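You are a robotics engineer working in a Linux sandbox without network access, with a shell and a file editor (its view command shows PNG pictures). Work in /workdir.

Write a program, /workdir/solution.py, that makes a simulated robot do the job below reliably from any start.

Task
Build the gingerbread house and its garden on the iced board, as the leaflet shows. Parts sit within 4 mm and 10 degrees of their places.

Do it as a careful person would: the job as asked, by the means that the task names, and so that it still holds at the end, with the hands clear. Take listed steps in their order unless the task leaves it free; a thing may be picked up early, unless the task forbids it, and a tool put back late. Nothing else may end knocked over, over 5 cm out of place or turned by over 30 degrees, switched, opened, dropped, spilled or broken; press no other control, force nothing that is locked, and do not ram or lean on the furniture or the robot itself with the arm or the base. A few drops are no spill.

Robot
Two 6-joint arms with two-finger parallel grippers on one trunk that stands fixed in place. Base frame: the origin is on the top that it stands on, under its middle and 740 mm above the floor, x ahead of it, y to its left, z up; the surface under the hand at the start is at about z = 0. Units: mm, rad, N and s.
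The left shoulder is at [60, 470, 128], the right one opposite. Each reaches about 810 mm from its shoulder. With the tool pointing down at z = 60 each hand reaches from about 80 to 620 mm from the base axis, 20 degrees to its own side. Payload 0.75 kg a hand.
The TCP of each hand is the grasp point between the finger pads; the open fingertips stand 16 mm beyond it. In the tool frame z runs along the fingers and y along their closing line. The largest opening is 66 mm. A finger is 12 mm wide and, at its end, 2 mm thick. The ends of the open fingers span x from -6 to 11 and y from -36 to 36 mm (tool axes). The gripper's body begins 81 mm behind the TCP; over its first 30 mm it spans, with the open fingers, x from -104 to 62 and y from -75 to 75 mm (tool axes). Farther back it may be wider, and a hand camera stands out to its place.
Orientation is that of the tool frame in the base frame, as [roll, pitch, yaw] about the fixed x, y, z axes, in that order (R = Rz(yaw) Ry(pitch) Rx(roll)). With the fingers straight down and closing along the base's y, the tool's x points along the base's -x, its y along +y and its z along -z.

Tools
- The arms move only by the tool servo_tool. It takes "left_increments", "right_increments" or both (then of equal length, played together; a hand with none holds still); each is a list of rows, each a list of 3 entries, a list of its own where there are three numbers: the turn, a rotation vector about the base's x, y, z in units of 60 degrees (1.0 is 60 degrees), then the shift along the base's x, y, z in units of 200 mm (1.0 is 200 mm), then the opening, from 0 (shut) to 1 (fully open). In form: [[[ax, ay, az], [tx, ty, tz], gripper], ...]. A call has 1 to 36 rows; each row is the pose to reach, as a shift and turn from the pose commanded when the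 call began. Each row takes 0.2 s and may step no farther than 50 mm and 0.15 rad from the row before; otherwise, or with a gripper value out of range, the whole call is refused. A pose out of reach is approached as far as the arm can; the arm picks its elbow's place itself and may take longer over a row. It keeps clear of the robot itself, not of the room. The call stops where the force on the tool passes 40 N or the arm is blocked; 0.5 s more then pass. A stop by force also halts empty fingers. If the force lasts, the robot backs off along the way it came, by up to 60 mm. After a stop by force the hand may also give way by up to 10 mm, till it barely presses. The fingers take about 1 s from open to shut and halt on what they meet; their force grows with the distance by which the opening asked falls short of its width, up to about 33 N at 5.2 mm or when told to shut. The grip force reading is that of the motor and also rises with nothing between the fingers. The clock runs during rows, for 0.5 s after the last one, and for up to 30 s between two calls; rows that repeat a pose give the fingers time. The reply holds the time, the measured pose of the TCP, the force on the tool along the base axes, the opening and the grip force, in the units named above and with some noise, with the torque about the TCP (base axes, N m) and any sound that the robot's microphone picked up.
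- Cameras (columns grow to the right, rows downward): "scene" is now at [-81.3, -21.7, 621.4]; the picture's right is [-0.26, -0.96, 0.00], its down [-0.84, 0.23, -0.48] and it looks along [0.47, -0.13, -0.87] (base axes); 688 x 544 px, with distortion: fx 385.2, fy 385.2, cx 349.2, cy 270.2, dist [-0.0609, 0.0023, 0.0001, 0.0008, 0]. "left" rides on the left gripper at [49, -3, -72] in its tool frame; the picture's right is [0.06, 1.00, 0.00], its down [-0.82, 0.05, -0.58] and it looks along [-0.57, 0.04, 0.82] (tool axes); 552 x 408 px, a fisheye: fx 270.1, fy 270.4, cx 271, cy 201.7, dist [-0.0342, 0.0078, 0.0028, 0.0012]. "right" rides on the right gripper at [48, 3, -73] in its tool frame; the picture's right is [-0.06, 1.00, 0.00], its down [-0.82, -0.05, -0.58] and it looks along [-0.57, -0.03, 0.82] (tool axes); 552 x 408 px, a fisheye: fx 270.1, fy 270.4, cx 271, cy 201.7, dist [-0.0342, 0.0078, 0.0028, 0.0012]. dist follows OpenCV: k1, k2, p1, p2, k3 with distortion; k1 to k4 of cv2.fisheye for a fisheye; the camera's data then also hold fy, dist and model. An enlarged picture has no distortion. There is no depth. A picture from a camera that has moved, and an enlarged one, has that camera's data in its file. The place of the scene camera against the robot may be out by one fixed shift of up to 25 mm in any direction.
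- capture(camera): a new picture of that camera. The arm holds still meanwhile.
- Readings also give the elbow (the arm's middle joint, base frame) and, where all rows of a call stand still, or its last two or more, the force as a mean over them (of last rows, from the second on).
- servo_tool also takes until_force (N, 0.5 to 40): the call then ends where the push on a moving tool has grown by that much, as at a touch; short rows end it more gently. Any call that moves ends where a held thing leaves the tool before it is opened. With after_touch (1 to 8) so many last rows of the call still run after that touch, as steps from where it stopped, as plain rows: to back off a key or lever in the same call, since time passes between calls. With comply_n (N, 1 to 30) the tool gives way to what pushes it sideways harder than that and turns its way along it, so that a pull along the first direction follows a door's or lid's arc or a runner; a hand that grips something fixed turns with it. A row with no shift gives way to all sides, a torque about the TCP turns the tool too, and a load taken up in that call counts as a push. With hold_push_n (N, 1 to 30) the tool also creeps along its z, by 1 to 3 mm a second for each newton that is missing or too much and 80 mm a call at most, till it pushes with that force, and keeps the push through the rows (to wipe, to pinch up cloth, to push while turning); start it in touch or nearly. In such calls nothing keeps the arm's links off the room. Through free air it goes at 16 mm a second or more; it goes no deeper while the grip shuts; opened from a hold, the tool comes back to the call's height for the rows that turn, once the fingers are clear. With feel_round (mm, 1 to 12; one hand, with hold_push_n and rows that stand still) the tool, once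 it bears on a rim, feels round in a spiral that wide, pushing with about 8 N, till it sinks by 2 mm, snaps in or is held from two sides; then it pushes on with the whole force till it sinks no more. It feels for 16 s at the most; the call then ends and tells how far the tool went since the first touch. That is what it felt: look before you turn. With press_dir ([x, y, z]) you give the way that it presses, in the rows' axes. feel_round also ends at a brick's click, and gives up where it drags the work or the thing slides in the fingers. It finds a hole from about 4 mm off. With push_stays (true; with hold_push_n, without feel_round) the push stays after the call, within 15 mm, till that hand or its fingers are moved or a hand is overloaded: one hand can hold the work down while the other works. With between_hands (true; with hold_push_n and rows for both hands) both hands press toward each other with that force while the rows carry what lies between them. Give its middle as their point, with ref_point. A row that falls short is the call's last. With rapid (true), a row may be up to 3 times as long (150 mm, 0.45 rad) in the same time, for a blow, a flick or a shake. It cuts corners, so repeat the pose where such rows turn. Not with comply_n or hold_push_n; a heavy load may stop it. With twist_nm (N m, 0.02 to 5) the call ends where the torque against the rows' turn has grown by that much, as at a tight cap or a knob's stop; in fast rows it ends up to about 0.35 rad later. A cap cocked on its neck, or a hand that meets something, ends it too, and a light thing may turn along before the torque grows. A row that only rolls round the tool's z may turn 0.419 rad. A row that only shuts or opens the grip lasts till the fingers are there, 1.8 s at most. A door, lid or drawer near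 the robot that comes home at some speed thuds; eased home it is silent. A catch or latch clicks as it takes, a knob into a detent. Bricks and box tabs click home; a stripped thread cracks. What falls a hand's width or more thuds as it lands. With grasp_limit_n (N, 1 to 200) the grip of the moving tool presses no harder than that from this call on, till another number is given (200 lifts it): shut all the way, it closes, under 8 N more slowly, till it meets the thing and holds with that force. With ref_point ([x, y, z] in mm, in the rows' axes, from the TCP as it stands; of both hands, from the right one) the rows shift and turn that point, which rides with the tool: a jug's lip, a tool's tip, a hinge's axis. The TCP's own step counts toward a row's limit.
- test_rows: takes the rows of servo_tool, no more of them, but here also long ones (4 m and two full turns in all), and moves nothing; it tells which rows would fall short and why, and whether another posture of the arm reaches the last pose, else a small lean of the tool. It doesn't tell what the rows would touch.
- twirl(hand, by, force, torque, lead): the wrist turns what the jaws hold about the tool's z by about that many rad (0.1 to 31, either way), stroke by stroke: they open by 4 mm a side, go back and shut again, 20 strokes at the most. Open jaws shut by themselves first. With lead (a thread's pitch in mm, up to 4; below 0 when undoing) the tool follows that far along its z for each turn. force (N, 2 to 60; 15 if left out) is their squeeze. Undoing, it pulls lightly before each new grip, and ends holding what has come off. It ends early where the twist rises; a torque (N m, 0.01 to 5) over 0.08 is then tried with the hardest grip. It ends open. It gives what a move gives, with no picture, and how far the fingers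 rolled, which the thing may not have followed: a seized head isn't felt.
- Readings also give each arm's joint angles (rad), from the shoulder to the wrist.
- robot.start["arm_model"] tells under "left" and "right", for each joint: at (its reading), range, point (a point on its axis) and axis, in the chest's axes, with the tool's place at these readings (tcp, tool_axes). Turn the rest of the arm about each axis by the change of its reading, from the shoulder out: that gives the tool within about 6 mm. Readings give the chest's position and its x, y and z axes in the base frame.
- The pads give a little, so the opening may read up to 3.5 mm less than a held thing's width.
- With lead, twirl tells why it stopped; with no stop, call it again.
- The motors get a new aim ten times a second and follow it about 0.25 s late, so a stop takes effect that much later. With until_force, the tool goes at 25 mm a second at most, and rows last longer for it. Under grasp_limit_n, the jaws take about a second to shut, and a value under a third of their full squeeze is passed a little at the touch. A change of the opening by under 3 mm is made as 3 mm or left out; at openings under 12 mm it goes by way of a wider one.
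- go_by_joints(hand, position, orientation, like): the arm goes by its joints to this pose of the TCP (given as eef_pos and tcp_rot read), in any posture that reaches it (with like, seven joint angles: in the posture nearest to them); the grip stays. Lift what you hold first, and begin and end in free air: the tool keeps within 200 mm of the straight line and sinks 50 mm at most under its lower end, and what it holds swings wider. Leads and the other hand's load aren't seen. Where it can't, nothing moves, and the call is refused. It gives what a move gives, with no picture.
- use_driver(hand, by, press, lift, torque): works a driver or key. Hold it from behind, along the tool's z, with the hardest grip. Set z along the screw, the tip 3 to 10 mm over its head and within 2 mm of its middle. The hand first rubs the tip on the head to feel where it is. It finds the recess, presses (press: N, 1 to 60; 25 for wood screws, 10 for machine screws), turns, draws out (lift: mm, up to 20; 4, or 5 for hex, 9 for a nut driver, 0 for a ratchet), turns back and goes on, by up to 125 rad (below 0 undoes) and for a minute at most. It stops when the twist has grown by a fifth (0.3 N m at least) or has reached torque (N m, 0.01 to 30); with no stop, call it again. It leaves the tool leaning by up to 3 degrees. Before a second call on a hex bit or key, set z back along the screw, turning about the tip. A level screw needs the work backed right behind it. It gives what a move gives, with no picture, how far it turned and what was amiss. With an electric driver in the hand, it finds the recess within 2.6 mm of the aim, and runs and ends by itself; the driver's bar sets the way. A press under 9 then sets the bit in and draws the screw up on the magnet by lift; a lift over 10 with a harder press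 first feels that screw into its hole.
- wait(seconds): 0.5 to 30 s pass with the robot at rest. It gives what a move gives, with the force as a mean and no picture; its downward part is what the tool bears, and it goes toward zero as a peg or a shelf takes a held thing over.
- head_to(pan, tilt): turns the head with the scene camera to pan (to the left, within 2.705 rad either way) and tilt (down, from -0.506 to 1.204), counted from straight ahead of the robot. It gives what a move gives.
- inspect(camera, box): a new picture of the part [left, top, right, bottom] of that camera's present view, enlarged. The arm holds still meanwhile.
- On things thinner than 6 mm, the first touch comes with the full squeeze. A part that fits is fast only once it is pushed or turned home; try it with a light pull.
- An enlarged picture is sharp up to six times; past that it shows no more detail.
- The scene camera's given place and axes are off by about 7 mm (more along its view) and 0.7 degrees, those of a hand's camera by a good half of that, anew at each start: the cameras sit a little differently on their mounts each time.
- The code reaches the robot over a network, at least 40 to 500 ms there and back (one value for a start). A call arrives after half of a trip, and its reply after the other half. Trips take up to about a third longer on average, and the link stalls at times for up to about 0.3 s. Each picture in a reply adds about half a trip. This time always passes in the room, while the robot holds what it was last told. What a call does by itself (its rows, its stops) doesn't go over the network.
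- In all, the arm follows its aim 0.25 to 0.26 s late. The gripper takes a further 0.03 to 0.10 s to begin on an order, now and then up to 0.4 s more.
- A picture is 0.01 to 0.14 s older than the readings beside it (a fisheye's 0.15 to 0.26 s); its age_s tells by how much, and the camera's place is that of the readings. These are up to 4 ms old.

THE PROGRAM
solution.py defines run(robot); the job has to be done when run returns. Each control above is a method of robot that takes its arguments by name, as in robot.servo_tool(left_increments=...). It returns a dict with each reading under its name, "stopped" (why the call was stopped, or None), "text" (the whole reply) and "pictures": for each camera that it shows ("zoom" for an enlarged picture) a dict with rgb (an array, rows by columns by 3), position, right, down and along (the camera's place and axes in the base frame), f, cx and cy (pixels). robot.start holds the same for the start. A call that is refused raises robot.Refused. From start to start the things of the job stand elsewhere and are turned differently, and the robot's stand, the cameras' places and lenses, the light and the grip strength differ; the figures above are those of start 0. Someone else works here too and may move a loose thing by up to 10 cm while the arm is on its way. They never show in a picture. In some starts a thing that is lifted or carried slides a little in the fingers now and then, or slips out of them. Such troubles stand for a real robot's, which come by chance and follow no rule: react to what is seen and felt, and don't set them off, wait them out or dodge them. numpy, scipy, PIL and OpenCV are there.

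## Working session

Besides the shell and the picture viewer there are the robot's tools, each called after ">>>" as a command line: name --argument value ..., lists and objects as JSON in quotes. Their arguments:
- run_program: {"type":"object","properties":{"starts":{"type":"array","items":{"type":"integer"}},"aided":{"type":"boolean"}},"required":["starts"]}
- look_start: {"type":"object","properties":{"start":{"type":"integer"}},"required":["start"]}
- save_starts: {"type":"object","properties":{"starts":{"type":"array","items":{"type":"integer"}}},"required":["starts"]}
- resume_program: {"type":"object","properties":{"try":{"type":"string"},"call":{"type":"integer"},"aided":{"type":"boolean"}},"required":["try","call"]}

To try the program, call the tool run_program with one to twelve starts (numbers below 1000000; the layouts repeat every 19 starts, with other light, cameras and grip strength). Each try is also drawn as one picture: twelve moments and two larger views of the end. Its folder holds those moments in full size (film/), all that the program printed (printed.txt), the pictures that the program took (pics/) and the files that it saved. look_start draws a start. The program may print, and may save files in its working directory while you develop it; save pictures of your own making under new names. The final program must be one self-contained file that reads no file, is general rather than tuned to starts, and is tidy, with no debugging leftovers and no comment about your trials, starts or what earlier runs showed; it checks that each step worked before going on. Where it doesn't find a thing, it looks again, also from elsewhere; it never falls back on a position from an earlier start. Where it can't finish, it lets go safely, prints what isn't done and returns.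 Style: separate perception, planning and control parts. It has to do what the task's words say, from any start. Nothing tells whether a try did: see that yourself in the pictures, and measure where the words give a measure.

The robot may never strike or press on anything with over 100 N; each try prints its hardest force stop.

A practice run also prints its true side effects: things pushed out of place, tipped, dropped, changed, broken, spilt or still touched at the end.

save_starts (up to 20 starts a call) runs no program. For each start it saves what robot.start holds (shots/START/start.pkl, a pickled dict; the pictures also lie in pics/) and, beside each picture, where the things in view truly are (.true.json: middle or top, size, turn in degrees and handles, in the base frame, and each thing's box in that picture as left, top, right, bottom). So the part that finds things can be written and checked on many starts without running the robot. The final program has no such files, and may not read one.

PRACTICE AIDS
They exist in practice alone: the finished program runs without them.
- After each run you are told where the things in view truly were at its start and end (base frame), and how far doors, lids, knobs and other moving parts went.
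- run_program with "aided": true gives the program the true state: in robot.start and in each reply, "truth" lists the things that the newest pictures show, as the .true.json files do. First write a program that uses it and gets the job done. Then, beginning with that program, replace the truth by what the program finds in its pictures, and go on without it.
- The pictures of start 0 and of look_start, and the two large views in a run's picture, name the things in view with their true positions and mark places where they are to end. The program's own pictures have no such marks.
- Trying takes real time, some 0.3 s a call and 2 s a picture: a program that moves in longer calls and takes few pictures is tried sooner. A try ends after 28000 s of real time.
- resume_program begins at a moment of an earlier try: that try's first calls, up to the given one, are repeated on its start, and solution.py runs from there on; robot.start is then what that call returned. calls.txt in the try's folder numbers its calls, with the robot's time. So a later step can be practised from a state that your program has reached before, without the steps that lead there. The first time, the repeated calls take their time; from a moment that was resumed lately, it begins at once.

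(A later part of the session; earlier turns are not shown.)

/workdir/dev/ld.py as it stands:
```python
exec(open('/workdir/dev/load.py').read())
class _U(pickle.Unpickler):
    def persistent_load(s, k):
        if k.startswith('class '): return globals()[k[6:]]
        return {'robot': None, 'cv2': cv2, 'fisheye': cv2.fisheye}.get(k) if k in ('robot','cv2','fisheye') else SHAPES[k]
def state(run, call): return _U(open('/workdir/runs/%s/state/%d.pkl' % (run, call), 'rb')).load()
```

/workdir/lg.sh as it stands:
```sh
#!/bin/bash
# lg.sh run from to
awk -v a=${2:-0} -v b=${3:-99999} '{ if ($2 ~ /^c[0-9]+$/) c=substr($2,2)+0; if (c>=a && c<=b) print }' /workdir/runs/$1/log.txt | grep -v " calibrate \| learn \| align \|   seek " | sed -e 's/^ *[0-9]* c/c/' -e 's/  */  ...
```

```bash
cd /workdir; cat build.sh; ls dev; tail -n 60 solution.py | cut -c1-200; cat dev/drag.py
```

```text
#!/bin/bash
# usage: build.sh final | build.sh "dict(...)" [extra.py]
cd /workdir
if [ "$1" = final ]; then cat src/[0-9]*.py | grep -v '^ *LOG(' > solution.py
else (cat src/[0-9]*.py dev/devlog.py $2; echo "DEV = ${1:-dict()}") > solution.py; fi
python -c "import solution"
an2.py
an3.py
an4.py
armdata.pkl
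armdata.py
armfit.py
armfit2.py
cal_board.py
cal_finger.py
cal_parts.py
calib.py
chk.py
creep.py
depth.py
devlog.py
drag.py
drops.py
ed.py
fake.py
fe.py
fe2.py
gum.py
handeye.pkl
hov.py
hyst.py
keepout.pkl
kin0.py
ld.py
lib0.py
load.py
low.py
mv.py
mv2.py
mv3.py
mv4.py
mv5.py
mv6.py
mv7.py
parked.py
probe.py
probe2.py
probe3.py
probe4.py
rect.py
rel.py
rp.py
sim.py
slides.py
slides2.py
st.py
survey.py
surveyfit.pkl
t1.py
t10.py
t11.py
t2.py
t20.py
t21.py
t22.py
t23.py
t24.py
t25.py
t26.py
t27.py
t28.py
t3.py
t30.py
t31.py
t4.py
t40.py
t5.py
t6.py
t7.py
t8.py
t9.py
tr.py
trk.py
world0.py
import numpy as np, cv2
def show(tag, r, side='left'):
    t = [(x['name'][:4], x['centre'], x['tilt']) for x in r.get('truth', []) if ('roof' in x['name'] or 'chimney' in x['name']) and x['centre'][2] > 60]
    print(tag, r[side + '_eef_pos'], r[side + '_grip_width'], r[side + '_finger_force'], t)
def run(robot):
    show('start', robot.start)
    n = np.array([0, 0, 1]) / 200
    robot.inspect(camera='left', box=[150, 140, 400, 325])
    for w, d in ((24.2, 0), (24.2, 14), (33.2, 0), (33.2, 30)):
        r = robot.servo_tool(left_increments=[[[0, 0, 0], (n * d * k / 3).tolist(), w / 66] for k in (1, 2, 3)]); show('open', r)
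        robot.inspect(camera='left', box=[150, 140, 400, 325])
exec(open('/workdir/dev/ld.py').read())
import sys,glob,re,collections
np.set_printoptions(precision=1,suppress=True,linewidth=200)
D=collections.defaultdict(list)
for g in sys.argv[1:]:
  for run in sorted(glob.glob('/workdir/runs/'+g)):
    T={}
    try:
        f=open(run+'/truth.pkl','rb')
        while True: n,t=pickle.load(f); T[n]=t
    except (EOFError,FileNotFoundError): pass
    c=None
    for l in open(run+'/log.txt'):
        if m:=re.match(r' *\d+ c(\d+) step (.*)',l): label=m.group(2).strip()
        if m:=re.match(r' *\d+ c(\d+) plan (.*?) (left|right) (\w+) [\d.]+ \[(.*?)\]',l): G=from_twist(np.array(m.group(5).split(),float)); kind=m.group(4)
        if m:=re.match(r' *\d+ c(\d+) gripped (.*?) ([\d.]+) ([\d.]+) ',l): w=float(m.group(3))-float(m.group(4))
        if m:=re.match(r' *\d+ c(\d+) lowered (.*?) \[(.*?)\]',l): c=int(m.group(1)); low=np.array(m.group(3).split(),float)
        if (m:=re.match(r' *\d+ c(\d+) placed (.*?) \[(.*?)\]',l)) and kind=='seat' and c:
            name=m.group(2); seat=next((s for s in leaflet_seats() if s.label==label),None); out=[]
            if not seat: continue
            for n in (c,c+1,c+2):
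                b=[t for t in T.get(n,[]) if 'board' in t['name']]
                if not b: continue
                S=shift(*b[0]['centre'][:2])@turn(z=b[0]['yaw']*DEG)@seat.pose; P=[apply(inverse(S),t['centre'])-SHAPES[name].centre for t in T[n] if t['name'].endswith(name)]
                P=[p for p in P if np.linalg.norm(p)<25]; out+=P[:1]
            if len(out)==3:
                d=out[1]-out[0]; e=out[2]-out[1]; y=G[:3,1].copy()
                if name=='roof': d[0]=0
                big=np.hypot(*d[:2])>2.4 or np.hypot(*e[:2])>2.4
                D[name].append(big)
                if big: print(run[-11:],label,'tilt %2.0f'%np.degrees(np.arccos(min(-G[2,2],1))),'close',y.round(1),'w %.1f'%w,'low',low[:3],*[o.round(0) for o in out])
print({n:(sum(v),len(v)) for n,v in D.items()})
```

```bash
cd /workdir; cat src/20_kinematics.py src/30_vision.py
```

```text
# ======================================================================================================================
# The arm's kinematics. Joints: waist, shoulder, elbow, forearm roll, wrist pitch, wrist roll.
# ======================================================================================================================

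UPPER_ARM, FOREARM, TOOL = np.array([59.55, 0.0, 300.0]), 300.0, 199.85
JOINT_LOW = np.array([-1.33, -1.7, 0.50, -2.9, 0.25, -2.95])
JOINT_HIGH = np.array([1.13, 1.15, 3.0, 2.9, 2.1, 2.95])
TOOL_DOWN = turn(y=np.pi)


def about(axis, angles):
    """Rotation matrices about y (axis 1) or z (axis 2)."""
    i, j = (axis + 1) % 3, (axis + 2) % 3
    matrices = np.zeros((*np.shape(angles), 3, 3))
    matrices[..., axis, axis] = 1
    matrices[..., i, i] = matrices[..., j, j] = np.cos(angles)
    matrices[..., j, i] = np.sin(angles)
    matrices[..., i, j] = -np.sin(angles)
    return matrices


class Linkage:
    """The nominal arm. Its methods take one set of joint angles or one pose, or an array of them."""

    def __init__(self, shoulder):
        self.shoulder, self.low, self.high = np.array(shoulder, float), JOINT_LOW.copy(), JOINT_HIGH.copy()
        if self.shoulder[1] < 0:
            self.low[0], self.high[0] = -JOINT_HIGH[0], -JOINT_LOW[0]

    def room(self, joints):
        """How far the joint that is nearest to a limit is from it; below zero the pose is out of reach."""
        return np.minimum(joints - self.low, self.high - joints).min(-1)

    def links(self, joints):
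        """The joints' axes, the elbow, the wrist and the tool's pose."""
        waist = about(2, joints[..., 0])
        upper = waist @ about(1, joints[..., 1])
        fore = upper @ about(1, joints[..., 2])
        rolled = fore @ about(2, joints[..., 3])
        tool = np.zeros((*joints.shape[:-1], 4, 4))
        tool[..., :3, :3] = rolled @ about(1, joints[..., 4]) @ about(2, joints[..., 5])
        elbow = self.shoulder + upper @ UPPER_ARM
        wrist = elbow + FOREARM * fore[..., 2]
        tool[..., :3, 3], tool[..., 3, 3] = wrist + TOOL * tool[..., :3, 2], 1
        axes = [waist[..., 2], upper[..., 1], fore[..., 1], fore[..., 2], rolled[..., 1], tool[..., :3, 2]]
        return np.stack(axes, -2), elbow, wrist, tool

    def tool(self, joints):
        return self.links(joints)[3]

    def jacobian(self, joints):
        """The tool's twist, in its own axes, for each joint's turn."""
        axes, elbow, wrist, tool = self.links(joints)
        levers = tool[:3, 3] - np.array([self.shoulder, self.shoulder, elbow, wrist, wrist, wrist])
        return np.c_[np.cross(axes, levers) @ tool[:3, :3], axes @ tool[:3, :3]].T

    def loads(self, joints):
        """The weight that each joint bears, as a share of the most that it can come to."""
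        axes, elbow, wrist, tool = self.links(joints)
        hand = 0.85 * (70 * tool[..., :3, 2] - 8 * tool[..., :3, 0])
        fore = hand + 1.275 * (wrist - elbow)
        whole = fore + 2.23 * (elbow - self.shoulder)
        moments = np.stack([whole, whole, fore, hand, hand, hand], -2)
        return (moments[..., 0] * axes[..., 1] - moments[..., 1] * axes[..., 0]) / [1, 1100, 440, 60, 60, 60]

    def joints(self, tool):
        """The joint angles for a tool pose, with the elbow up and the wrist pitched forward."""
        reach = tool[..., :3, 3] - TOOL * tool[..., :3, 2] - self.shoulder
        upper, lean = np.linalg.norm(UPPER_ARM), np.arctan2(UPPER_ARM[0], UPPER_ARM[2])
        bend = np.arccos(np.clip(((reach ** 2).sum(-1) - upper ** 2 - FOREARM ** 2) / (2 * upper * FOREARM), -1, 1))
        waist = np.arctan2(reach[..., 1], reach[..., 0])
        shoulder = (np.arctan2(np.hypot(reach[..., 0], reach[..., 1]), reach[..., 2]) - lean
                    - np.arctan2(FOREARM * np.sin(bend), upper + FOREARM * np.cos(bend)))
        rest = about(1, -shoulder - bend - lean) @ about(2, -waist) @ tool[..., :3, :3]
        return np.stack([waist, shoulder, bend + lean, np.arctan2(rest[..., 1, 2], rest[..., 0, 2]),
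                         np.arccos(np.clip(rest[..., 2, 2], -1, 1)), np.arctan2(rest[..., 2, 1], -rest[..., 2, 0])], -1)

    def raised(self, joints, heights):
        """The joint angles with the tool higher by each height, drawn in or tilted where the joints' limits ask it."""
        tool, farthest = self.tool(joints), 590.0
        reach = tool[:3, 3] - TOOL * tool[:3, 2] - self.shoulder
        outward = np.hypot(*reach[:2])
        possible = np.sqrt(np.maximum(max(farthest, np.linalg.norm(reach)) ** 2 - (reach[2] + heights) ** 2, 0))
        steps = np.c_[np.outer(np.minimum(possible / outward - 1, 0), reach[:2]), heights]
        raised = self.joints(np.array([shift(*step) for step in steps]) @ tool)
        raised[:, 5] = np.unwrap(raised[:, 5])
        return np.clip(raised, np.minimum(self.low + 0.02, joints), np.maximum(self.high - 0.02, joints))


class ArmModel:
    """Where the tool truly is at given readings: the nominal arm, with errors that are learnt from pictures.

    The errors are the joints' offsets, their sag under load, and a twist of the arm's foot about the shoulder.
    """

    DOUBTS = np.r_[[2.5 * DEG] * 6, [0.4 * DEG] * 5, 1.2 * DEG, 30, 30, 2, 0.6 * DEG, 0.6 * DEG, 3 * DEG]
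    SIGHTING_NOISE = spread(0.3, 0.12)

    def __init__(self, shoulder):
        self.linkage, self.sightings = Linkage(shoulder), []
        self.errors, self.covariance = np.zeros(18), np.diag(self.DOUBTS ** 2)

    @property
    def foot(self):
        return shift(*self.linkage.shoulder) @ from_twist(self.errors[12:]) @ shift(*-self.linkage.shoulder)

    def bend(self, joints):
        return self.errors[:6] + self.errors[6:12] * self.linkage.loads(joints)

    def tool(self, joints):
        return self.foot @ self.linkage.tool(joints + self.bend(joints))

    def joints(self, tool):
        bent = self.linkage.joints(inverse(self.foot) @ tool)
        return bent - self.bend(bent)

    def slopes(self, joints):
        jacobian = self.linkage.jacobian(joints + self.bend(joints))
        reach = shift(*-self.linkage.shoulder) @ self.linkage.tool(joints)
        return np.c_[jacobian, jacobian * self.linkage.loads(joints), carry_twist(reach)]

    def doubt(self, joints):
        slopes = self.slopes(joints)
        return slopes @ self.covariance @ slopes.T + self.SIGHTING_NOISE

    def learn(self, joints, tool, doubt):
        """Take in that the tool was seen at this pose."""
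        self.sightings.append((joints, tool, np.linalg.inv(doubt + self.SIGHTING_NOISE)))
        for _ in range(4):
            weight = np.diag(self.DOUBTS ** -2)
            pull = -weight @ self.errors
            for joints, tool, sureness in self.sightings:
                slopes, error = self.slopes(joints), between(self.tool(joints), tool)
                weight = weight + slopes.T @ sureness @ slopes
                pull = pull + slopes.T @ sureness @ error
            self.covariance = np.linalg.inv(weight)
            self.errors = self.errors + self.covariance @ pull


# ======================================================================================================================
# Perception: fitting the shapes to the edges in pictures
# ======================================================================================================================

# The look of each colour: log(red / green), log(blue / green) and darkness. Glossy sweets pale towards their rims.
LOOKS = np.array([[0, 0, 0], [-0.16, 0.10, 0], [0.50, -0.56, 0], [0.20, -0.33, 0], [1.12, 0.09, 0],
                  [0.17, -1.44, 0], [-0.78, -0.55, 0], [0, 0.03, 0.6], [0.75, 0.13, 0], [0, 0, 0]], np.float32)
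LOOK_SLACK = np.array([0.2, 0.13, 0.27, 0.2, 0.45, 0.5, 0.42, 0.25, 0.42, 0.2], np.float32)
PALEST = np.array([1, 1, 1, 1, 0.35, 0.3, 0.4, 1, 1, 1], np.float32)


class Frame:
    """A pose relative to a parent frame, with the covariance of its error and the shape that rides on it."""

    def __init__(self, pose, doubt=None, shape=None, parent=None):
        self.pose, self.doubt, self.shape, self.parent = pose, doubt, shape, parent

    @property
    def world(self):
        return self.pose if self.parent is None else self.parent.world @ self.pose

    def rides_on(self, frame):
        return self is frame or (self.parent is not None and self.parent.rides_on(frame))

    def move(self, motion):
        """Apply a motion that is given in the world's axes."""
        self.pose = self.pose @ inverse(self.world) @ motion @ self.world

    def attach(self, parent):
        self.pose, self.parent = self.world if parent is None else inverse(parent.world) @ self.world, parent


def chroma(rgb):
    logs = np.log(rgb.astype(np.float32) + 6)
    return logs[..., ::2] - logs[..., 1:2]


def colour_cast(rgb):
    """The chroma of the pale, nearly grey things that fill most of a wide picture."""
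    tints = chroma(rgb)
    return np.median(tints[(rgb.max(2) > 90) & (np.abs(tints).max(2) < 0.3)], axis=0)


class View:
    """An undistorted picture and the frame of the camera that took it. The camera doesn't see its own mount."""

    def __init__(self, picture, camera, cast, mount=None):
        self.camera, self.mount = camera, mount
        self.f, self.middle = picture["f"], np.array([picture["cx"], picture["cy"]])
        self.rgb = picture["rgb"].astype(np.float32)
        self.size = np.array(self.rgb.shape[1::-1])
        smooth = cv2.GaussianBlur(self.rgb, (0, 0), 0.7)
        tints, value = chroma(smooth) - cast, smooth.max(2)
        pale = np.clip(1.8 - np.linalg.norm(tints, axis=2) / 0.25, 0, 1)
        dark = np.clip((0.52 - value / max(np.percentile(value, 92), 130)) / 0.2, 0, 1) * pale
        self.looks = np.dstack([tints, dark * LOOKS[BLACK, 2], np.log(value + 6)]).astype(np.float32)

    def project(self, points):
        """The pixels and depths of points of the world."""
        local = apply(inverse(self.camera.world), points)
        return self.middle + self.f * local[..., :2] / np.maximum(local[..., 2:], 1), local[..., 2]

    def rays(self, pixels):
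        flat = (np.asarray(pixels, float) - self.middle) / self.f
        return unit(np.concatenate([flat, np.ones_like(flat[..., :1])], -1)) @ self.camera.world[:3, :3].T

    def on_level(self, pixels, height):
        eye, rays = self.camera.world[:3, 3], self.rays(pixels)
        return eye + rays * (height - eye[2]) / np.minimum(rays[..., 2:], -1e-3)

    def holds(self, pixels, margin=4):
        return ((pixels > margin) & (pixels < self.size - 1 - margin)).all(-1)

    def is_dark(self, pixels):
        columns, rows = np.clip(pixels.round(), 0, self.size - 1).astype(int).T
        return self.looks[rows, columns, 2] > 0.4 * LOOKS[BLACK, 2]

    def likeness(self, colour):
        return likeness(self.looks, colour)


def saturation(looks, colours):
    """The share of the colours' full looks that comes nearest to the looks, as far as the colours can pale."""
    full = LOOKS[colours]
    return np.clip((looks[..., :3] * full).sum(-1) / ((full ** 2).sum(-1) + 1e-6), PALEST[colours], 1)[..., None]


def likeness(looks, colours):
    share = saturation(looks, colours)
    misses = (looks[..., :3] - share * LOOKS[colours]) / (0.2 + 0.8 * share)
    return np.exp(-((misses ** 2).sum(-1) / LOOK_SLACK[colours] ** 2) ** 2 / 2)


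def pick_up(image, pixels):
    """The image's values at pixels given as rows by columns by 2."""
    return cv2.remap(image, pixels.astype(np.float32), None, cv2.INTER_LINEAR, borderMode=cv2.BORDER_REPLICATE)


Outline = namedtuple("Outline", "view body edges shares points normals inside outside")


def first_hits(view, pixels, bodies):
    """The depth and colour of what the model shows at these pixels."""
    eye, rays = view.camera.world[:3, 3], view.rays(pixels)
    depths, colours = np.full(len(rays), np.inf), np.full(len(rays), MARBLE)
    for body in bodies:
        back = inverse(body.world)
        own_eye, own_rays = apply(back, eye), rays @ back[:3, :3].T
        offset = body.shape.centre - own_eye
        near = np.flatnonzero(offset @ offset - np.maximum(own_rays @ offset, 0) ** 2 < body.shape.radius ** 2)
        if len(near) and body is not view.mount:
            depth, colour = body.shape.cast(own_eye, own_rays[near])
            closer = depth < depths[near]
            depths[near[closer]], colours[near[closer]] = depth[closer], colour[closer]
    return depths, colours


def silhouette(view, body, spacing):
    """Evenly spaced points on the silhouettes of a body's solids, with their outward normals in the picture."""
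    shape, pose, camera = body.shape, body.world, view.camera.world
    eye = apply(inverse(pose), camera[:3, 3])
    facing = shape.edge_faces @ np.r_[eye, 1]
    edges = np.flatnonzero(facing[:, 0] * facing[:, 1] < 0)
    ends = np.stack([shape.along_edges(edges, shape.edge_span[edges, k]) for k in (0, 1)], 1)
    pixels, depths = view.project(apply(pose, ends))
    lengths = np.linalg.norm(pixels[:, 0] - pixels[:, 1], axis=1) * ((depths > 15).all(1) & view.holds(pixels).any(1))
    totals = np.cumsum(lengths)
    marks = np.arange(spacing / 2, lengths.sum(), spacing)
    chosen = np.minimum(np.searchsorted(totals, marks), len(edges) - 1)
    edges, ends, part = edges[chosen], ends[chosen], (totals[chosen] - marks) / lengths[chosen]
    shares = shape.edge_span[edges, 0] * part + shape.edge_span[edges, 1] * (1 - part)
    planes = np.cross(ends[:, 0] - eye, ends[:, 1] - eye)
    planes *= np.sign(((eye - shape.centres[shape.edge_solid[edges]]) * planes).sum(1))[:, None]
    normals = unit(planes @ (camera[:3, :3].T @ pose[:3, :3])[:2].T)
    return Outline(view, body, edges, shares, shape.along_edges(edges, shares), normals,
                   shape.colours[shape.edge_solid[edges]], np.full(len(edges), MARBLE))


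def narrow(outline, chosen):
    return Outline(outline.view, outline.body, *(values[chosen] for values in outline[2:]))


def outlines(view, targets, bodies, most=260):
    """For each target, the points of its outline that should show as a change of colour in the view."""
    found = []
    for body in targets:
        outline = silhouette(view, body, 4.0)
        if len(outline.edges) > 4 * most:
            outline = silhouette(view, body, len(outline.edges) / most)
        points = apply(body.world, outline.points)
        pixels = view.project(points)[0]
        ranges = np.linalg.norm(points - view.camera.world[:3, 3], axis=1)
        probes = pixels + np.array([-1.0, 1.0, 2.5, -2.5])[:, None, None] * outline.normals
        depths, colours = (values.reshape(4, -1) for values in first_hits(view, probes.reshape(-1, 2), bodies))
        covered = view.is_dark(pixels - 4 * outline.normals) & view.is_dark(pixels + 4 * outline.normals)
        slack = 2 + 12 * ranges / view.f
        shows = (view.holds(pixels) & (colours[0] == outline.inside) & (colours[1] != outline.inside)
                 & (colours[1] == colours[2]) & (colours[0] == colours[3]) & (depths[1] > ranges - slack)
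                 & (colours[1] != BLACK) & ~covered)
        found.append(narrow(outline._replace(outside=colours[1]), shows))
    return found


def edge_scores(outline, inner, outer):
    """How well the looks on the two sides of candidate places match the outline's colours, from 0 to 1."""
    inside, outside = outline.inside[:, None], outline.outside[:, None]
    contrast = saturation(inner, inside) * LOOKS[inside] - LOOKS[outside]
    change = inner - outer
    step = np.where(contrast.any(-1), (change[..., :3] * contrast).sum(-1) / ((contrast ** 2).sum(-1) + 1e-9),
                    change[..., 3] / 0.3).clip(0, 1.2)
    return step * likeness(inner, inside) * np.maximum(likeness(outer, outside), 0.6)


def find_edges(outline, reach):
    """Search along each normal. Gives the pixels of the edges and how sure each is."""
    view, count = outline.view, len(outline.edges)
    pixels = view.project(apply(outline.body.world, outline.points))[0]
    steps, lines = np.arange(-reach, reach + 1), np.arange(-reach - 5, reach + 6)[:, None] * outline.normals[:, None]
    looks = pick_up(view.looks, pixels[:, None] + lines)
    near, far = (looks[:, 3:-7], looks[:, 7:-3]), (looks[:, :-10], looks[:, 10:])
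    sharpness = np.linalg.norm(near[0] - near[1], axis=2) / (np.linalg.norm(far[0] - far[1], axis=2) + 0.01)
    scores = np.maximum(edge_scores(outline, *near), 0.8 * edge_scores(outline, *far) * sharpness.clip(0, 1))
    best = (scores * (1 - 0.35 * (steps / reach) ** 2)).argmax(1)
    sureness, offsets = scores[np.arange(count), best], steps[best].astype(float)
    faint = np.isin(outline.inside, (WHITE, BLUE)) & np.isin(outline.outside, (WHITE, BLUE))
    for _ in range(2):
        across = offsets[:, None] + np.linspace(-2, 2, 9)
        rgb = pick_up(view.rgb, pixels[:, None] + across[..., None] * outline.normals[:, None])
        rgb[faint] *= 100 / (rgb[faint].mean(-1, keepdims=True) + 1)
        change = rgb[:, :1] - rgb[:, -1:]
        share = np.clip(((rgb - rgb[:, -1:]) * change).sum(-1) / ((change ** 2).sum(-1) + 1), 0, 1)
        offsets += (share.sum(1) - 0.5) / 2 - 2
    found = pixels + offsets[:, None] * outline.normals
    return found, np.where((sureness > 0.25) & view.holds(found), np.minimum(sureness / 0.6, 1), 0)


def magnification(outline):
    """The pixels per mm at an outline's points."""
    return outline.view.f / outline.view.project(apply(outline.body.world, outline.points))[1]


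def misfit(outline, found, free):
    """The distances in pixels from the outline to the found edges, and their slopes by the free frames' twists."""
    view = outline.view
    points = apply(outline.body.world, outline.points)
    pixels, depths = view.project(points)
    pull = np.c_[view.f * outline.normals, -((pixels - view.middle) * outline.normals).sum(1)] / depths[:, None]
    pull = pull @ view.camera.world[:3, :3].T
    slopes = np.zeros((len(points), 6 * len(free)))
    for index, frame in enumerate(free):
        sign = outline.body.rides_on(frame) - view.camera.rides_on(frame)
        if sign:
            pose = frame.world
            slopes[:, 6 * index:6 * index + 6] = sign * np.c_[pull @ pose[:3, :3],
                                                              np.cross(points - pose[:3, 3], pull) @ pose[:3, :3]]
    return ((found - pixels) * outline.normals).sum(1), slopes


class Fit:
    """Moves the free frames so that the targets' outlines meet the edges in the views.

    sights pairs each view with its targets, and bodies lists all that can hide them or lie behind them.
    The frames' poses and doubts at the outset are the prior. Each outline may seem a little swollen or shrunk,
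    and larger or smaller by the share size_doubt, which keeps a partly hidden thing's size from telling its distance.
    """

    EDGE_NOISE = 1.5

    def __init__(self, free, sights, bodies, size_doubt=1e-5):
        self.free, self.sights, self.bodies, self.size_doubt = free, sights, bodies, size_doubt
        self.priors = [(frame.pose, frame.doubt) for frame in free]
        self.weight, self.matches, self.swellings = None, [], {}

    def outlines(self):
        found = [outline for view, targets in self.sights for outline in outlines(view, targets, self.bodies)]
        return [outline for outline in found if len(outline.edges)]

    def departure(self):
        return np.concatenate([between(pose, frame.pose) for frame, (pose, _) in zip(self.free, self.priors)])

    def step(self, scale):
        self.weight = np.linalg.inv(block_diag(*(frame.doubt for frame in self.free)))
        pull, means = -self.weight @ self.departure(), {}
        for outline, found, sureness in self.matches:
            errors, slopes = misfit(outline, found, self.free)
            weights = sureness / (1 + ((errors - self.swellings.get(outline[:2], 0)) / scale) ** 2) ** 2
            weights /= max(self.EDGE_NOISE, scale) ** 2
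            growths = np.array([np.ones(len(found)), ((found - found.mean(0)) * outline.normals).sum(1)])
            doubts = np.array([max(0.8, 0.3 * magnification(outline).mean()), self.size_doubt])
            shares = np.linalg.solve(growths * weights @ growths.T + np.diag(doubts ** -2), growths * weights)
            means[outline[:2]] = shares[0] @ errors, shares[0] @ slopes
            weighted = (slopes - growths.T @ (shares @ slopes)) * weights[:, None]
            self.weight += weighted.T @ slopes
            pull += weighted.T @ errors
        twists = np.linalg.solve(self.weight, pull)
        self.swellings = {key: error - slopes @ twists for key, (error, slopes) in means.items()}
        for frame, twist in zip(self.free, twists.reshape(-1, 6)):
            frame.pose = frame.pose @ from_twist(twist)

    def scan(self, pivot, spans):
        """Move the first free frame to the best match on a grid of twists of the pivot, within three given spans."""
        frame, axes = self.free[0], np.flatnonzero(spans)
        shares = np.stack(np.meshgrid(*(np.linspace(-1, 1, count) for count in (19, 19, 11)), indexing="ij"), -1)
        twists = shares @ (np.eye(6) * spans * np.repeat([1, DEG], 3))[axes]
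        turns = Rotation.from_rotvec(twists[..., 3:].reshape(-1, 3)).as_matrix().reshape(*shares.shape, 3)
        totals = np.zeros(shares.shape[:3])
        for outline in self.outlines():
            stride = len(outline.edges) // 130 + 1
            outline, view = narrow(outline, slice(None, None, stride)), outline.view
            points = apply(inverse(pivot) @ outline.body.world, outline.points) @ turns.swapaxes(-1, -2)
            pixels = view.project(apply(pivot, points + twists[..., None, :3]))[0]
            gap = max(np.abs((np.diff(pixels, axis=axis) * outline.normals).sum(-1)).mean() for axis in range(3))
            pixels, across = pixels.reshape(totals.size, -1, 2).swapaxes(0, 1), max(gap, 2) * outline.normals[:, None]
            scores = edge_scores(outline, pick_up(view.looks, pixels - across), pick_up(view.looks, pixels + across))
            totals += stride * scores.sum(0).reshape(totals.shape)
        best = twists.reshape(-1, 6)[(totals * (1 - 0.05 * (shares ** 2).sum(-1))).argmax()]
        motion = pivot @ from_twist(best) @ inverse(pivot)
        frame.move(inverse(motion) if self.sights[0][0].camera.rides_on(frame) else motion)
        carry = carry_twist(inverse(pivot) @ frame.world)
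        frame.doubt = frame.doubt + carry @ spread(spans[:3], spans[3:]) @ carry.T / 4
        return self

    def seek(self, pivot, spans, leans=(0,), shifts=((0, 0, 0),), margin=14):
        """Fit from where the frames are, and from scans that begin at these turns about the pivot's y and shifts.

        The result of a scan has to be better than the first by a margin of outline points.
        """
        results, frame = [], self.free[0]
        for start in (None, *(shift(*offset) @ turn(y=lean * DEG) for offset in shifts for lean in leans)):
            self.undo()
            if start is not None:
                frame.move(pivot @ start @ inverse(pivot))
                self.scan(pivot, spans)
            self.refine()
            met, sought = np.sum([self.support(target, view) for view, targets in self.sights for target in targets], 0)
            score = 2 * met - sought - (start is not None) * (margin + 0.05 * met)
            results.append((score, [frame.pose for frame in self.free], self.weight, self.matches, self.swellings))
        LOG("    seek", [round(result[0]) for result in results])
        _, poses, self.weight, self.matches, self.swellings = max(results, key=lambda result: result[0])
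        for frame, pose in zip(self.free, poses):
            frame.pose = pose
        return self

    def refine(self, reaches=(12, 8, 5, 3)):
        for reach in reaches:
            found = self.outlines()
            for _ in range(2):
                self.matches = [(outline, *find_edges(outline, reach)) for outline in found]
                for scale in (reach, reach / 2):
                    self.step(scale)
        return self

    def support(self, body, view=None):
        """How many of a body's outline points met an edge, and how many were looked for."""
        met = sought = 0
        for outline, found, sureness in self.matches:
            if outline.body is body and view in (None, outline.view):
                slack = np.maximum(1.5, 0.5 * magnification(outline))
                errors = misfit(outline, found, [])[0] - np.clip(self.swellings.get(outline[:2], 0), -slack, slack)
                met += int(((np.abs(errors) < slack) & (sureness > 0)).sum())
                sought += len(found)
        return met, sought

    def accept(self):
        covariance = np.linalg.inv(self.weight)
        for index, frame in enumerate(self.free):
            frame.doubt = covariance[6 * index:6 * index + 6, 6 * index:6 * index + 6]

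    def undo(self):
        self.swellings = {}
        for frame, (pose, doubt) in zip(self.free, self.priors):
            frame.pose, frame.doubt = pose, doubt
```

```bash
cd /workdir; sed -i 's/((24.2, 0), (24.2, 14), (33.2, 0), (33.2, 30))/((27.0, 0), (27.0, 7), (33.2, 0), (33.2, 30))/; /robot.inspect/s/robot.inspect(.*)/robot.inspect(camera="left", box=[150, 140, 400, 325])/' solution.py; cat solution.py; python dev/drag.py '027_*' '028_*' '026_*'
```

```text
import numpy as np, cv2
def show(tag, r, side='left'):
    t = [(x['name'][:4], x['centre'], x['tilt']) for x in r.get('truth', []) if ('roof' in x['name'] or 'chimney' in x['name']) and x['centre'][2] > 60]
    print(tag, r[side + '_eef_pos'], r[side + '_grip_width'], r[side + '_finger_force'], t)
def run(robot):
    show('start', robot.start)
    n = np.array([0, 0, 1]) / 200
    robot.inspect(camera="left", box=[150, 140, 400, 325])
    for w, d in ((27.0, 0), (27.0, 7), (33.2, 0), (33.2, 30)):
        r = robot.servo_tool(left_increments=[[[0, 0, 0], (n * d * k / 3).tolist(), w / 66] for k in (1, 2, 3)]); show('open', r)
        robot.inspect(camera="left", box=[150, 140, 400, 325])
027_start87 left roof tilt 26 close [ 0. -1. -0.] w -1.7 low [-1.6 -0.3 -0.1] [-4.  1.  1.] [-0.  5. -0.] [0. 5. 0.]
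027_start87 chimney tilt  8 close [0. 1. 0.] w -3.1 low [-0.6  0.8 -0.2] [ 1. -1. -0.] [0. 4. 1.] [0. 4. 1.]
027_start88 right roof tilt 37 close [0. 1. 0.] w -1.4 low [ 1.   0.3 -0.9] [-2. -1.  0.] [ 1. -4.  1.] [ 1. -3.  1.]
027_start92 left roof tilt 14 close [0. 1. 0.] w -1.5 low [ 0.6  0.7 -1. ] [-2.  2.  1.] [1. 5. 0.] [1. 3. 0.]
027_start94 chimney tilt 31 close [0. 1. 0.] w -2.9 low [ 0.6 -0.6  1.2] [0. 1. 2.] [0. 6. 1.] [0. 5. 1.]
28_start103 right roof tilt 37 close [ 0. -1.  0.] w -1.6 low [-1.2  0.5 -0.7] [ 1. -1.  1.] [ 1. -5.  1.] [ 1. -5.  1.]
28_start103 right roof tilt 37 close [0. 1. 0.] w -0.9 low [-0.6 -0.1 -1.1] [-1. -1.  1.] [ 1. -4.  1.] [ 2. -4.  1.]
28_start103 chimney tilt 30 close [-0. -1.  0.] w -3.2 low [ 0.8  0.8 -0.1] [ 0.  2. -0.] [0. 6. 1.] [0. 5. 1.]
28_start106 left roof tilt 26 close [ 0. -1. -0.] w -1.2 low [ 0.9  0.7 -1.2] [-1. -0.  1.] [0. 5. 0.] [0. 3. 0.]
28_start107 left roof tilt 24 close [0.3 1.  0. ] w -1.0 low [-1.  0. -2.] [-0. -0. -0.] [ 0.  4. -1.] [-0.  1. -0.]
{'window gable': (np.int64(0), 36), 'wall': (np.int64(0), 72), 'door gable': (np.int64(0), 36), 'roof': (np.int64(7), 75), 'chimney': (np.int64(3), 38), 'tree': (np.int64(0), 70), 'snowman': (np.int64(0), 35), 'man': (np.int64(0), 35), 'red gumdrop': (np.int64(0), 70), 'fence': (np.int64(0), 70)}
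```

>>> resume_program --try "028_start103" --call 401 --aided true

```text
start 103: the program ran to its end; ended at 720 s after 9 calls; force stops 0; side effects: none; picture: runs/034_start103/film.png
truly, at the start (base frame, mm): iced cake board middle [368.0, -36.0, 11.0], turned -92.0 degrees; window gable middle [484.0, 223.0, 62.0], turned -82.0 degrees; door gable middle [442.0, 218.0, 62.0], turned -82.0 degrees; gingerbread wall middle [359.0, 206.0, 40.0], turned -82.0 degrees; gingerbread wall middle [401.0, 212.0, 40.0], turned -82.0 degrees; gingerbread roof middle [241.0, 166.0, 10.0], turned -79.0 degrees; gingerbread roof middle [199.0, 359.0, 10.0], turned 155.0 degrees; gingerbread chimney middle [391.0, 369.0, 20.0], turned 159.0 degrees; gingerbread tree middle [395.0, -242.0, 50.0], turned -90.0 degrees; gingerbread tree middle [437.0, -242.0, 50.0], turned -90.0 degrees; gingerbread man middle [353.0, -242.0, 44.0], turned -90.0 degrees; sugar snowman middle [399.0, -379.0, 24.0], turned 116.0 degrees; gingerbread fence middle [269.0, -242.0, 29.0], turned -90.0 degrees; gingerbread fence middle [311.0, -242.0, 29.0], turned -90.0 degrees; red gumdrop middle [207.0, 59.0, 9.0], turned -149.0 degrees; red gumdrop middle [178.0, -113.0, 9.0], turned 76.0 degrees
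truly, at the end (base frame, mm): iced cake board middle [368.0, -36.0, 11.0], turned -92.0 degrees; window gable middle [461.0, -40.0, 66.0], turned -92.0 degrees; door gable middle [373.0, -36.0, 66.0], turned -92.0 degrees; gingerbread wall middle [416.0, -82.0, 44.0], turned -2.0 degrees; gingerbread roof middle [419.0, 2.0, 98.0], turned -92.0 degrees; gingerbread roof middle [415.0, -77.0, 98.0], turned 87.0 degrees; gingerbread chimney middle [420.0, -38.0, 135.0], turned -92.0 degrees; gingerbread tree middle [395.0, -242.0, 50.0], turned -90.0 degrees; gingerbread tree middle [437.0, -242.0, 50.0], turned -90.0 degrees; gingerbread man middle [353.0, -242.0, 44.0], turned -90.0 degrees; sugar snowman middle [399.0, -379.0, 24.0], turned 116.0 degrees; gingerbread fence middle [269.0, -242.0, 29.0], turned -90.0 degrees; gingerbread fence middle [311.0, -242.0, 29.0], turned -90.0 degrees; red gumdrop middle [207.0, 59.0, 9.0], turned -149.0 degrees; red gumdrop middle [178.0, -113.0, 9.0], turned 76.0 degrees; yellow gumdrop middle [212.0, -60.0, 9.0], turned -79.0 degrees
start [418.3, -32.1, 144.6] 20.6 9.1 [('ging', [419.0, 1.0, 98.0], 40), ('ging', [416.0, -77.0, 98.0], 40), ('ging', [420.0, -38.0, 134.0], 2)]
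open [418.0, -32.0, 143.3] 26.9 0.2 [('ging', [419.0, 2.0, 98.0], 40), ('ging', [415.0, -77.0, 98.0], 40), ('ging', [421.0, -38.0, 135.0], 0)]
open [416.8, -30.4, 142.8] 26.9 0.3 [('ging', [419.0, 2.0, 98.0], 40), ('ging', [415.0, -77.0, 98.0], 40), ('ging', [420.0, -38.0, 135.0], 1)]
open [417.1, -30.6, 144.3] 32.9 0.0 [('ging', [419.0, 2.0, 98.0], 40), ('ging', [415.0, -77.0, 98.0], 40), ('ging', [420.0, -38.0, 135.0], 0)]
open [417.2, -30.6, 175.6] 32.9 0.1 [('ging', [419.0, 2.0, 98.0], 40), ('ging', [415.0, -77.0, 98.0], 40), ('ging', [420.0, -38.0, 135.0], 0)]
```

```bash
cd /workdir; ./lg.sh 028_start104 560 600 170 | grep -v seek | head -50; grep -n "confirm chimney\|confirm roof\|placed chimney\|placed roof" runs/028_start104/log.txt | cut -c1-200
```

```text
c560 gripped red gumdrop 16.20 17.80 [-1.2 1.5 1. -0.1 0.2 -0.1]
c565 board [-0.1 0.2 -0.1 -0. 0.1 0.1] corr [-0.4 -0.5 -0.5 0.1 -0.2 -0.] #193 236/279 | 342/343
c565 locate red gumdrop True [0.6 0.2 0.2 -0.3 -1.9 -0.2] corr [-0.4 -0.5 -0.5 0.1 -0.2 -0.] #194 58/60 | 0/0 0/0 0/0 ERR [1.8 -0.5 0.4] tilt 2/0
c569 board [0.1 -0.3 0. 0.1 0. -0.] corr [0.4 -0.8 0.1 0.1 -0. 0.] #195 260/272 | 297/312
c569 locate red gumdrop True [0.3 -0.1 -0. -0.3 -1.4 0.] corr [0.4 -0.8 0.1 0.1 -0. 0.] #196 77/77 | 0/0 0/0 0/0 ERR [1.3 -0.4 0.2] tilt 1/2
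c569 settle left [0.4 -0.6 -1.2 -0.3 -1.4 0.1]
c569 hovering red gumdrop [0.4 -0.6 -1.2 -0.3 -1.4 0.1]
c570 lowered red gumdrop [0. -0.2 0.1 0.3 0. -0.1]
c571 lowered red gumdrop [0.8 0.5 0.7 0.2 -0.2 -0.1]
c576 board [0. 0.1 0. -0. -0. -0.] corr [0.5 -0.9 0.2 0. -0.2 0.1] #197 373/395 | 393/395
c576 locate red gumdrop True [1.2 0.4 0.2 0.2 -0.6 -0.5] corr [0.5 -0.9 0.2 0. -0.2 0.1] #198 71/72 | 0/0 0/0 0/0 ERR [1.5 -0.6 -1.3] tilt 0/0
c576 placed red gumdrop [1.2 0.4 0.2 0.2 -0.6 -0.5]
c578 agreement door gable 0.84 inf
c579 confirm door gable True [0. -0.1 0. 0.1 0. -0.] #199 158/174
c579 agreement red gumdrop 0.87 inf
c580 confirm red gumdrop True [-0.3 0.3 -0. 0. -0. -0.] #200 23/26
c580 step left yellow gumdrop
c580 plan yellow gumdrop right seat 0.24 [-8. -0. 21.5 3.1 0. 0.7] 30
c581 confirm yellow gumdrop True [0.1 0.1 -0. -0. -0. -0.] #201 43/43
c584 locate yellow gumdrop True [-0.6 0.2 0. 0. -0. 2.] corr [0.1 0. 0.1 -0. 0. 0.] #202 113/113
c585 settle right [0.7 0.1 0.3 -0. 0. 0.2]
c586 gripped yellow gumdrop 16.20 17.80 [-0.1 0.8 0.9 -0.1 -0.1 0.]
c591 board [-0. -0. -0. 0. -0. 0.] corr [-0.2 -0.2 0.1 0. -0.2 0.] #203 331/339 | 365/371
c591 locate yellow gumdrop True [-0.2 0.2 0.1 0. 0.3 0.2] corr [-0.2 -0.2 0.1 0. -0.2 0.] #204 47/47 | 0/0 0/0 0/0
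c595 board [0. 0.1 -0. 0. 0. -0.] corr [0.2 -0.5 0.2 0. -0.2 -0.] #205 273/290 | 280/286
c595 locate yellow gumdrop True [-0. 0.1 0.1 -0. 0.2 0.] corr [0.2 -0.5 0.2 0. -0.2 -0.] #206 44/44 | 0/0 0/0 0/0
c596 settle right [-0.3 1. 0.2 -0. 0.1 0.]
c596 hovering yellow gumdrop [-0.3 1. 0.2 -0. 0.1 0.]
c597 lowered yellow gumdrop [-1.1 0.1 -0.5 0.1 -0. 0.]
c598 lowered yellow gumdrop [-0.3 0.1 0.1 -0.1 0. 0.1]
225: 702 c292 confirm roof True [-0.2  0.  -0.  -0.   0.  -0. ] #96 872/903
241: 745 c315 placed roof [-0.1 -0.2  0.2 -0.  -0.1 -0. ]
253: 759 c321 confirm roof True [ 0.1 -0.1 -0.1 -0.  -0.   0. ] #107 762/790
257: 762 c322 confirm roof True [ 0.1 -0.1 -0.   0.   0.   0. ] #108 878/921
273: 813 c346 placed roof [ 1.  -0.9  0.6 -0.  -0.1  0. ]
279: 824 c350 confirm roof True [ 0.1  0.2 -0.  -0.  -0.  -0.1] #117 754/782
283: 830 c351 confirm chimney True [ 0.2 -0.1  0.  -0.  -0.  -0.1] #118 118/121
299: 873 c373 placed chimney [-0.3 -3.6  0.3 -1.9  0.2  0.1]
305: 888 c377 confirm chimney True [ 0.5 -0.9 -0.2  0.2  0.  -0.1] #127 75/78
309: 893 c378 confirm chimney True [ 0.1 -0.   0.  -0.1 -0.1  0.1] #128 71/76
325: 929 c399 placed chimney [ 0.3 -0.   0.6 -0.7 -0.1 -0.1]
331: 939 c403 confirm chimney True [-0.2 -0.3 -0.  -0.4  0.2  0.2] #137 74/78
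668:1796 c752 confirm roof True [-0.3  3.   0.4  0.1  0.   0. ] #265 675/717
671:1798 c753 confirm roof True [-0.1 -0.7 -0.   0.   0.1 -0.2] #266 736/766
674:1800 c754 confirm chimney True [ 0.2  2.2  0.7 -0.8  0.2  0. ] #267 72/77
732:1892 c788 confirm roof True [ 0.1  0.1 -0.1 -0.  -0.  -0.1] #286 721/737
735:1894 c789 confirm roof True [ 0.  -0.2 -0.1  0.1 -0.  -0. ] #287 765/793
738:1896 c790 confirm chimney True [ 0.1  0.2  0.1  0.  -0.  -0.1] #288 79/81
```

```bash
cd /workdir; ls runs/028_start104 | head -30; cat dev/devlog.py | head -120; sed -n '574,580p' runs/028_start104/calls.txt | cut -c1-300
```

```text
calls.txt
film
film.png
fits
log.txt
pics
printed.txt
shots
solution.py
state
truth.pkl


import time as _time, pickle as _pickle, os as _os, traceback as _tb
np.set_printoptions(suppress=True, linewidth=220, precision=1)
_S = dict(n=0, t0=_time.time(), robot=None, steps=0)
def _fmt(a):
    if isinstance(a, (float, np.floating)): return '%.2f' % a
    return str(a)
def _w(line):
    with open('log.txt', 'a') as f: f.write(line + '\n')
def _draw(fit, view):
    im = np.ascontiguousarray(view.rgb[:, :, ::-1].astype(np.uint8))
    for o, found, w in fit.matches:
        if o.view is view:
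            px = view.project(apply(o.body.world, o.points))[0]; e = misfit(o, found, [])[0] - fit.swellings.get(o[:2], 0)
            for p, ee, ww in zip(px, e, w):
                c = (0, 255, 0) if ww > 0 and abs(ee) < max(1.5, 0.6 * view.f / view.project(o.body.centre)[1]) else (0, 160, 255) if ww > 0 else (255, 0, 255)
                cv2.circle(im, (int(p[0] * 8), int(p[1] * 8)), 8, c, -1, cv2.LINE_AA, 3)
    return cv2.resize(im, (int(im.shape[1] * 544 / im.shape[0]), 544))
def _true(part):
    T = _S['robot'].truth; job = _S.get('job')
    b = [t for t in T if 'board' in t['name']]; c = [t for t in T if t['name'].endswith(part.name) or part.name + ' ' in t['name']]
    if b and job: _S['off'] = np.r_[np.array(b[0]['centre'])[:2] - job.scene.board.centre[:2], 0]
    if not c or 'off' not in _S: return ''
    t = min(c, key=lambda t: np.linalg.norm(np.array(t['centre']) - part.centre - _S['off']))
    e = (part.centre + _S['off'] - t['centre']) @ part.world[:3, :3]
    return ' ERR %s tilt %.0f/%s' % (e.round(1), np.degrees(np.arccos(min(part.world[2, 2], 1))), t['tilt'])
def LOG(tag, *a, fit=None, arm=None, job=None, part=None):
    R = _S['robot']
    if tag == 'move':
        with open('moves.pkl', 'ab') as f: _pickle.dump((R.n, *a), f)
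        return
    if tag == 'shot':
        _os.makedirs('shots', exist_ok=True)
        with open('shots/%03d.pkl' % (_S['n'] + 1), 'wb') as f: _P(f).dump((*a, R.truth))
        return
    line = '%4d c%d %s ' % (_time.time() - _S['t0'], R.n, tag) + ' '.join(map(_fmt, a))
    if arm is not None: line += ' corr ' + str(between(arm.model.tool(arm.joints), arm.tool.pose) / np.repeat([1, DEG], 3))
    if fit is not None:
        _S['n'] += 1
        line += ' #%d ' % _S['n'] + ' | '.join(' '.join('%d/%d' % fit.support(t, v) for t in ts[:4]) for v, ts in fit.sights)
        _os.makedirs('fits', exist_ok=True)
        cv2.imwrite('fits/%03d.jpg' % _S['n'], np.hstack([_draw(fit, v) for v, _ in fit.sights]), [1, 85])
    if part is not None and R.truth: line += _true(part)
    if job is not None:
        _S['job'] = job
        _S['steps'] += 1
        _os.makedirs('state', exist_ok=True)
        with open('state/%d.pkl' % R.n, 'wb') as f: _P(f).dump(job)
        if _S['steps'] > DEV.get('steps', 999): _w(line); raise _Done
    _w(line)
class _Done(Exception): pass
class _P(_pickle.Pickler):
    def persistent_id(s, o):
        if o is _S['robot']: return 'robot'
        if isinstance(o, Shape): return next(k for k, v in SHAPES.items() if v is o)
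        if isinstance(o, type) and globals().get(o.__name__) is o: return 'class ' + o.__name__
        if o is cv2: return 'cv2'
        if o is cv2.fisheye: return 'fisheye'
    def reducer_override(s, o):
        if isinstance(o, View): return View, (dict(f=o.f, cx=o.middle[0], cy=o.middle[1], rgb=o.rgb.astype(np.uint8)), o.camera, o.cast, o.mount)
        if isinstance(o, np.ndarray) and o.shape == tuple(Heights.SIZE) and o.dtype == np.float32: return np.asarray, (o.astype(np.int16), np.dtype('float32'))
        return NotImplemented
_vi = View.__init__
def _vi2(s, p, c, cast, m=None): _vi(s, p, c, cast, m); s.cast = cast
View.__init__ = _vi2
class _U(_pickle.Unpickler):
    def persistent_load(s, k):
        if k.startswith('class '): return globals()[k[6:]]
        return {'robot': _S['robot'], 'cv2': cv2, 'fisheye': cv2.fisheye}.get(k) or SHAPES[k]
class _Robot:
    def __init__(s, r): s.r = r; s.n = DEV.get('call', 0); s.start = r.start; s.Refused = r.Refused; s.spent = 0; s.truth = {}
    def drop(s, k):
        key = next(key for key in k if key.endswith('increments')); rows = k[key]; job = _S.get('job')
        arm = job and next(a for a in job.arms if key.startswith(a.side))
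        if not (arm and arm.cargo and arm.opening == 0 and len(rows) > 2): return None
        rng = _S.setdefault('rng', np.random.default_rng(int(abs(s.start['left_eef_pos'][0] * 1000 + s.start['right_eef_pos'][1] * 77)) + s.n))
        fate = _S.setdefault('fate', {}); part = arm.cargo
        if id(part) not in fate: fate[id(part)] = int(rng.integers(2, 30)) if rng.random() < DEV['drop'](part.name) else 1e9
        at = fate[id(part)]; fate[id(part)] -= len(rows)
        if at >= len(rows): return None
        fate[id(part)] = 1e9; wide = min((arm.width + 14) / 66, 1)
        rows = rows[:at] + [[r[0], r[1], wide] for r in (rows[at:] + rows[-1:] * 2)[:2]]
        s.r.servo_tool(**{key: rows}); r = s.r.servo_tool(**{key: [[[0, 0, 0], [0, 0, 0], wide]] * 2 + [[[0, 0, 0], [0, 0, 0], 0]]}); s.n += 2
        _w('     c%d DROP %s at %s' % (s.n, part.name, r[arm.side + '_eef_pos']))
        return dict(r, stopped='dropped for a test')
    def __getattr__(s, name):
        def call(**k):
            t = _time.time()
            if name == 'servo_tool' and DEV.get('drop') and (r := s.drop(k)): return r
            try: r = getattr(s.r, name)(**k)
            finally: s.n += 1; s.spent += _time.time() - t
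            extra = [l for l in r['text'].split('\n') if not l.startswith(('left', 'right', 'time_s', 'chest', 'head pan')) and name in ('servo_tool', 'go_by_joints') and l.strip()]
            if r.get('stopped') or extra: _w('     c%d !! %s %s' % (s.n, r.get('stopped'), ' / '.join(extra)[:300]))
            if 'truth' in r:
                s.truth = r['truth']
                with open('truth.pkl', 'ab') as f: _pickle.dump((s.n, r['truth']), f)
            return r
        return call
_run, _print = run, print
def print(*a): _w('     PRINT ' + ' '.join(map(str, a))); _print(*a)
def run(robot):
    R = _S['robot'] = _Robot(robot)
    try:
        if 'resume' in DEV:
            job = _U(open('/workdir/runs/%s/state/%d.pkl' % (DEV['resume'], DEV['call']), 'rb')).load()
            DEV.get('then', lambda job: print(job.build()))(job)
        else: DEV.get('run', _run)(R)
    except _Done: pass
    except Exception: _w(_tb.format_exc()); raise
    finally: print('real %.0f s, robot calls %.0f s, cpu %.0f s' % (_time.time() - _S['t0'], R.spent, _time.process_time()))
574 929.5 s wait
575 929.5 s inspect
576 929.6 s inspect
577 937.1 s servo_tool
578 937.2 s inspect
579 937.3 s inspect
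580 938.3 s inspect
```

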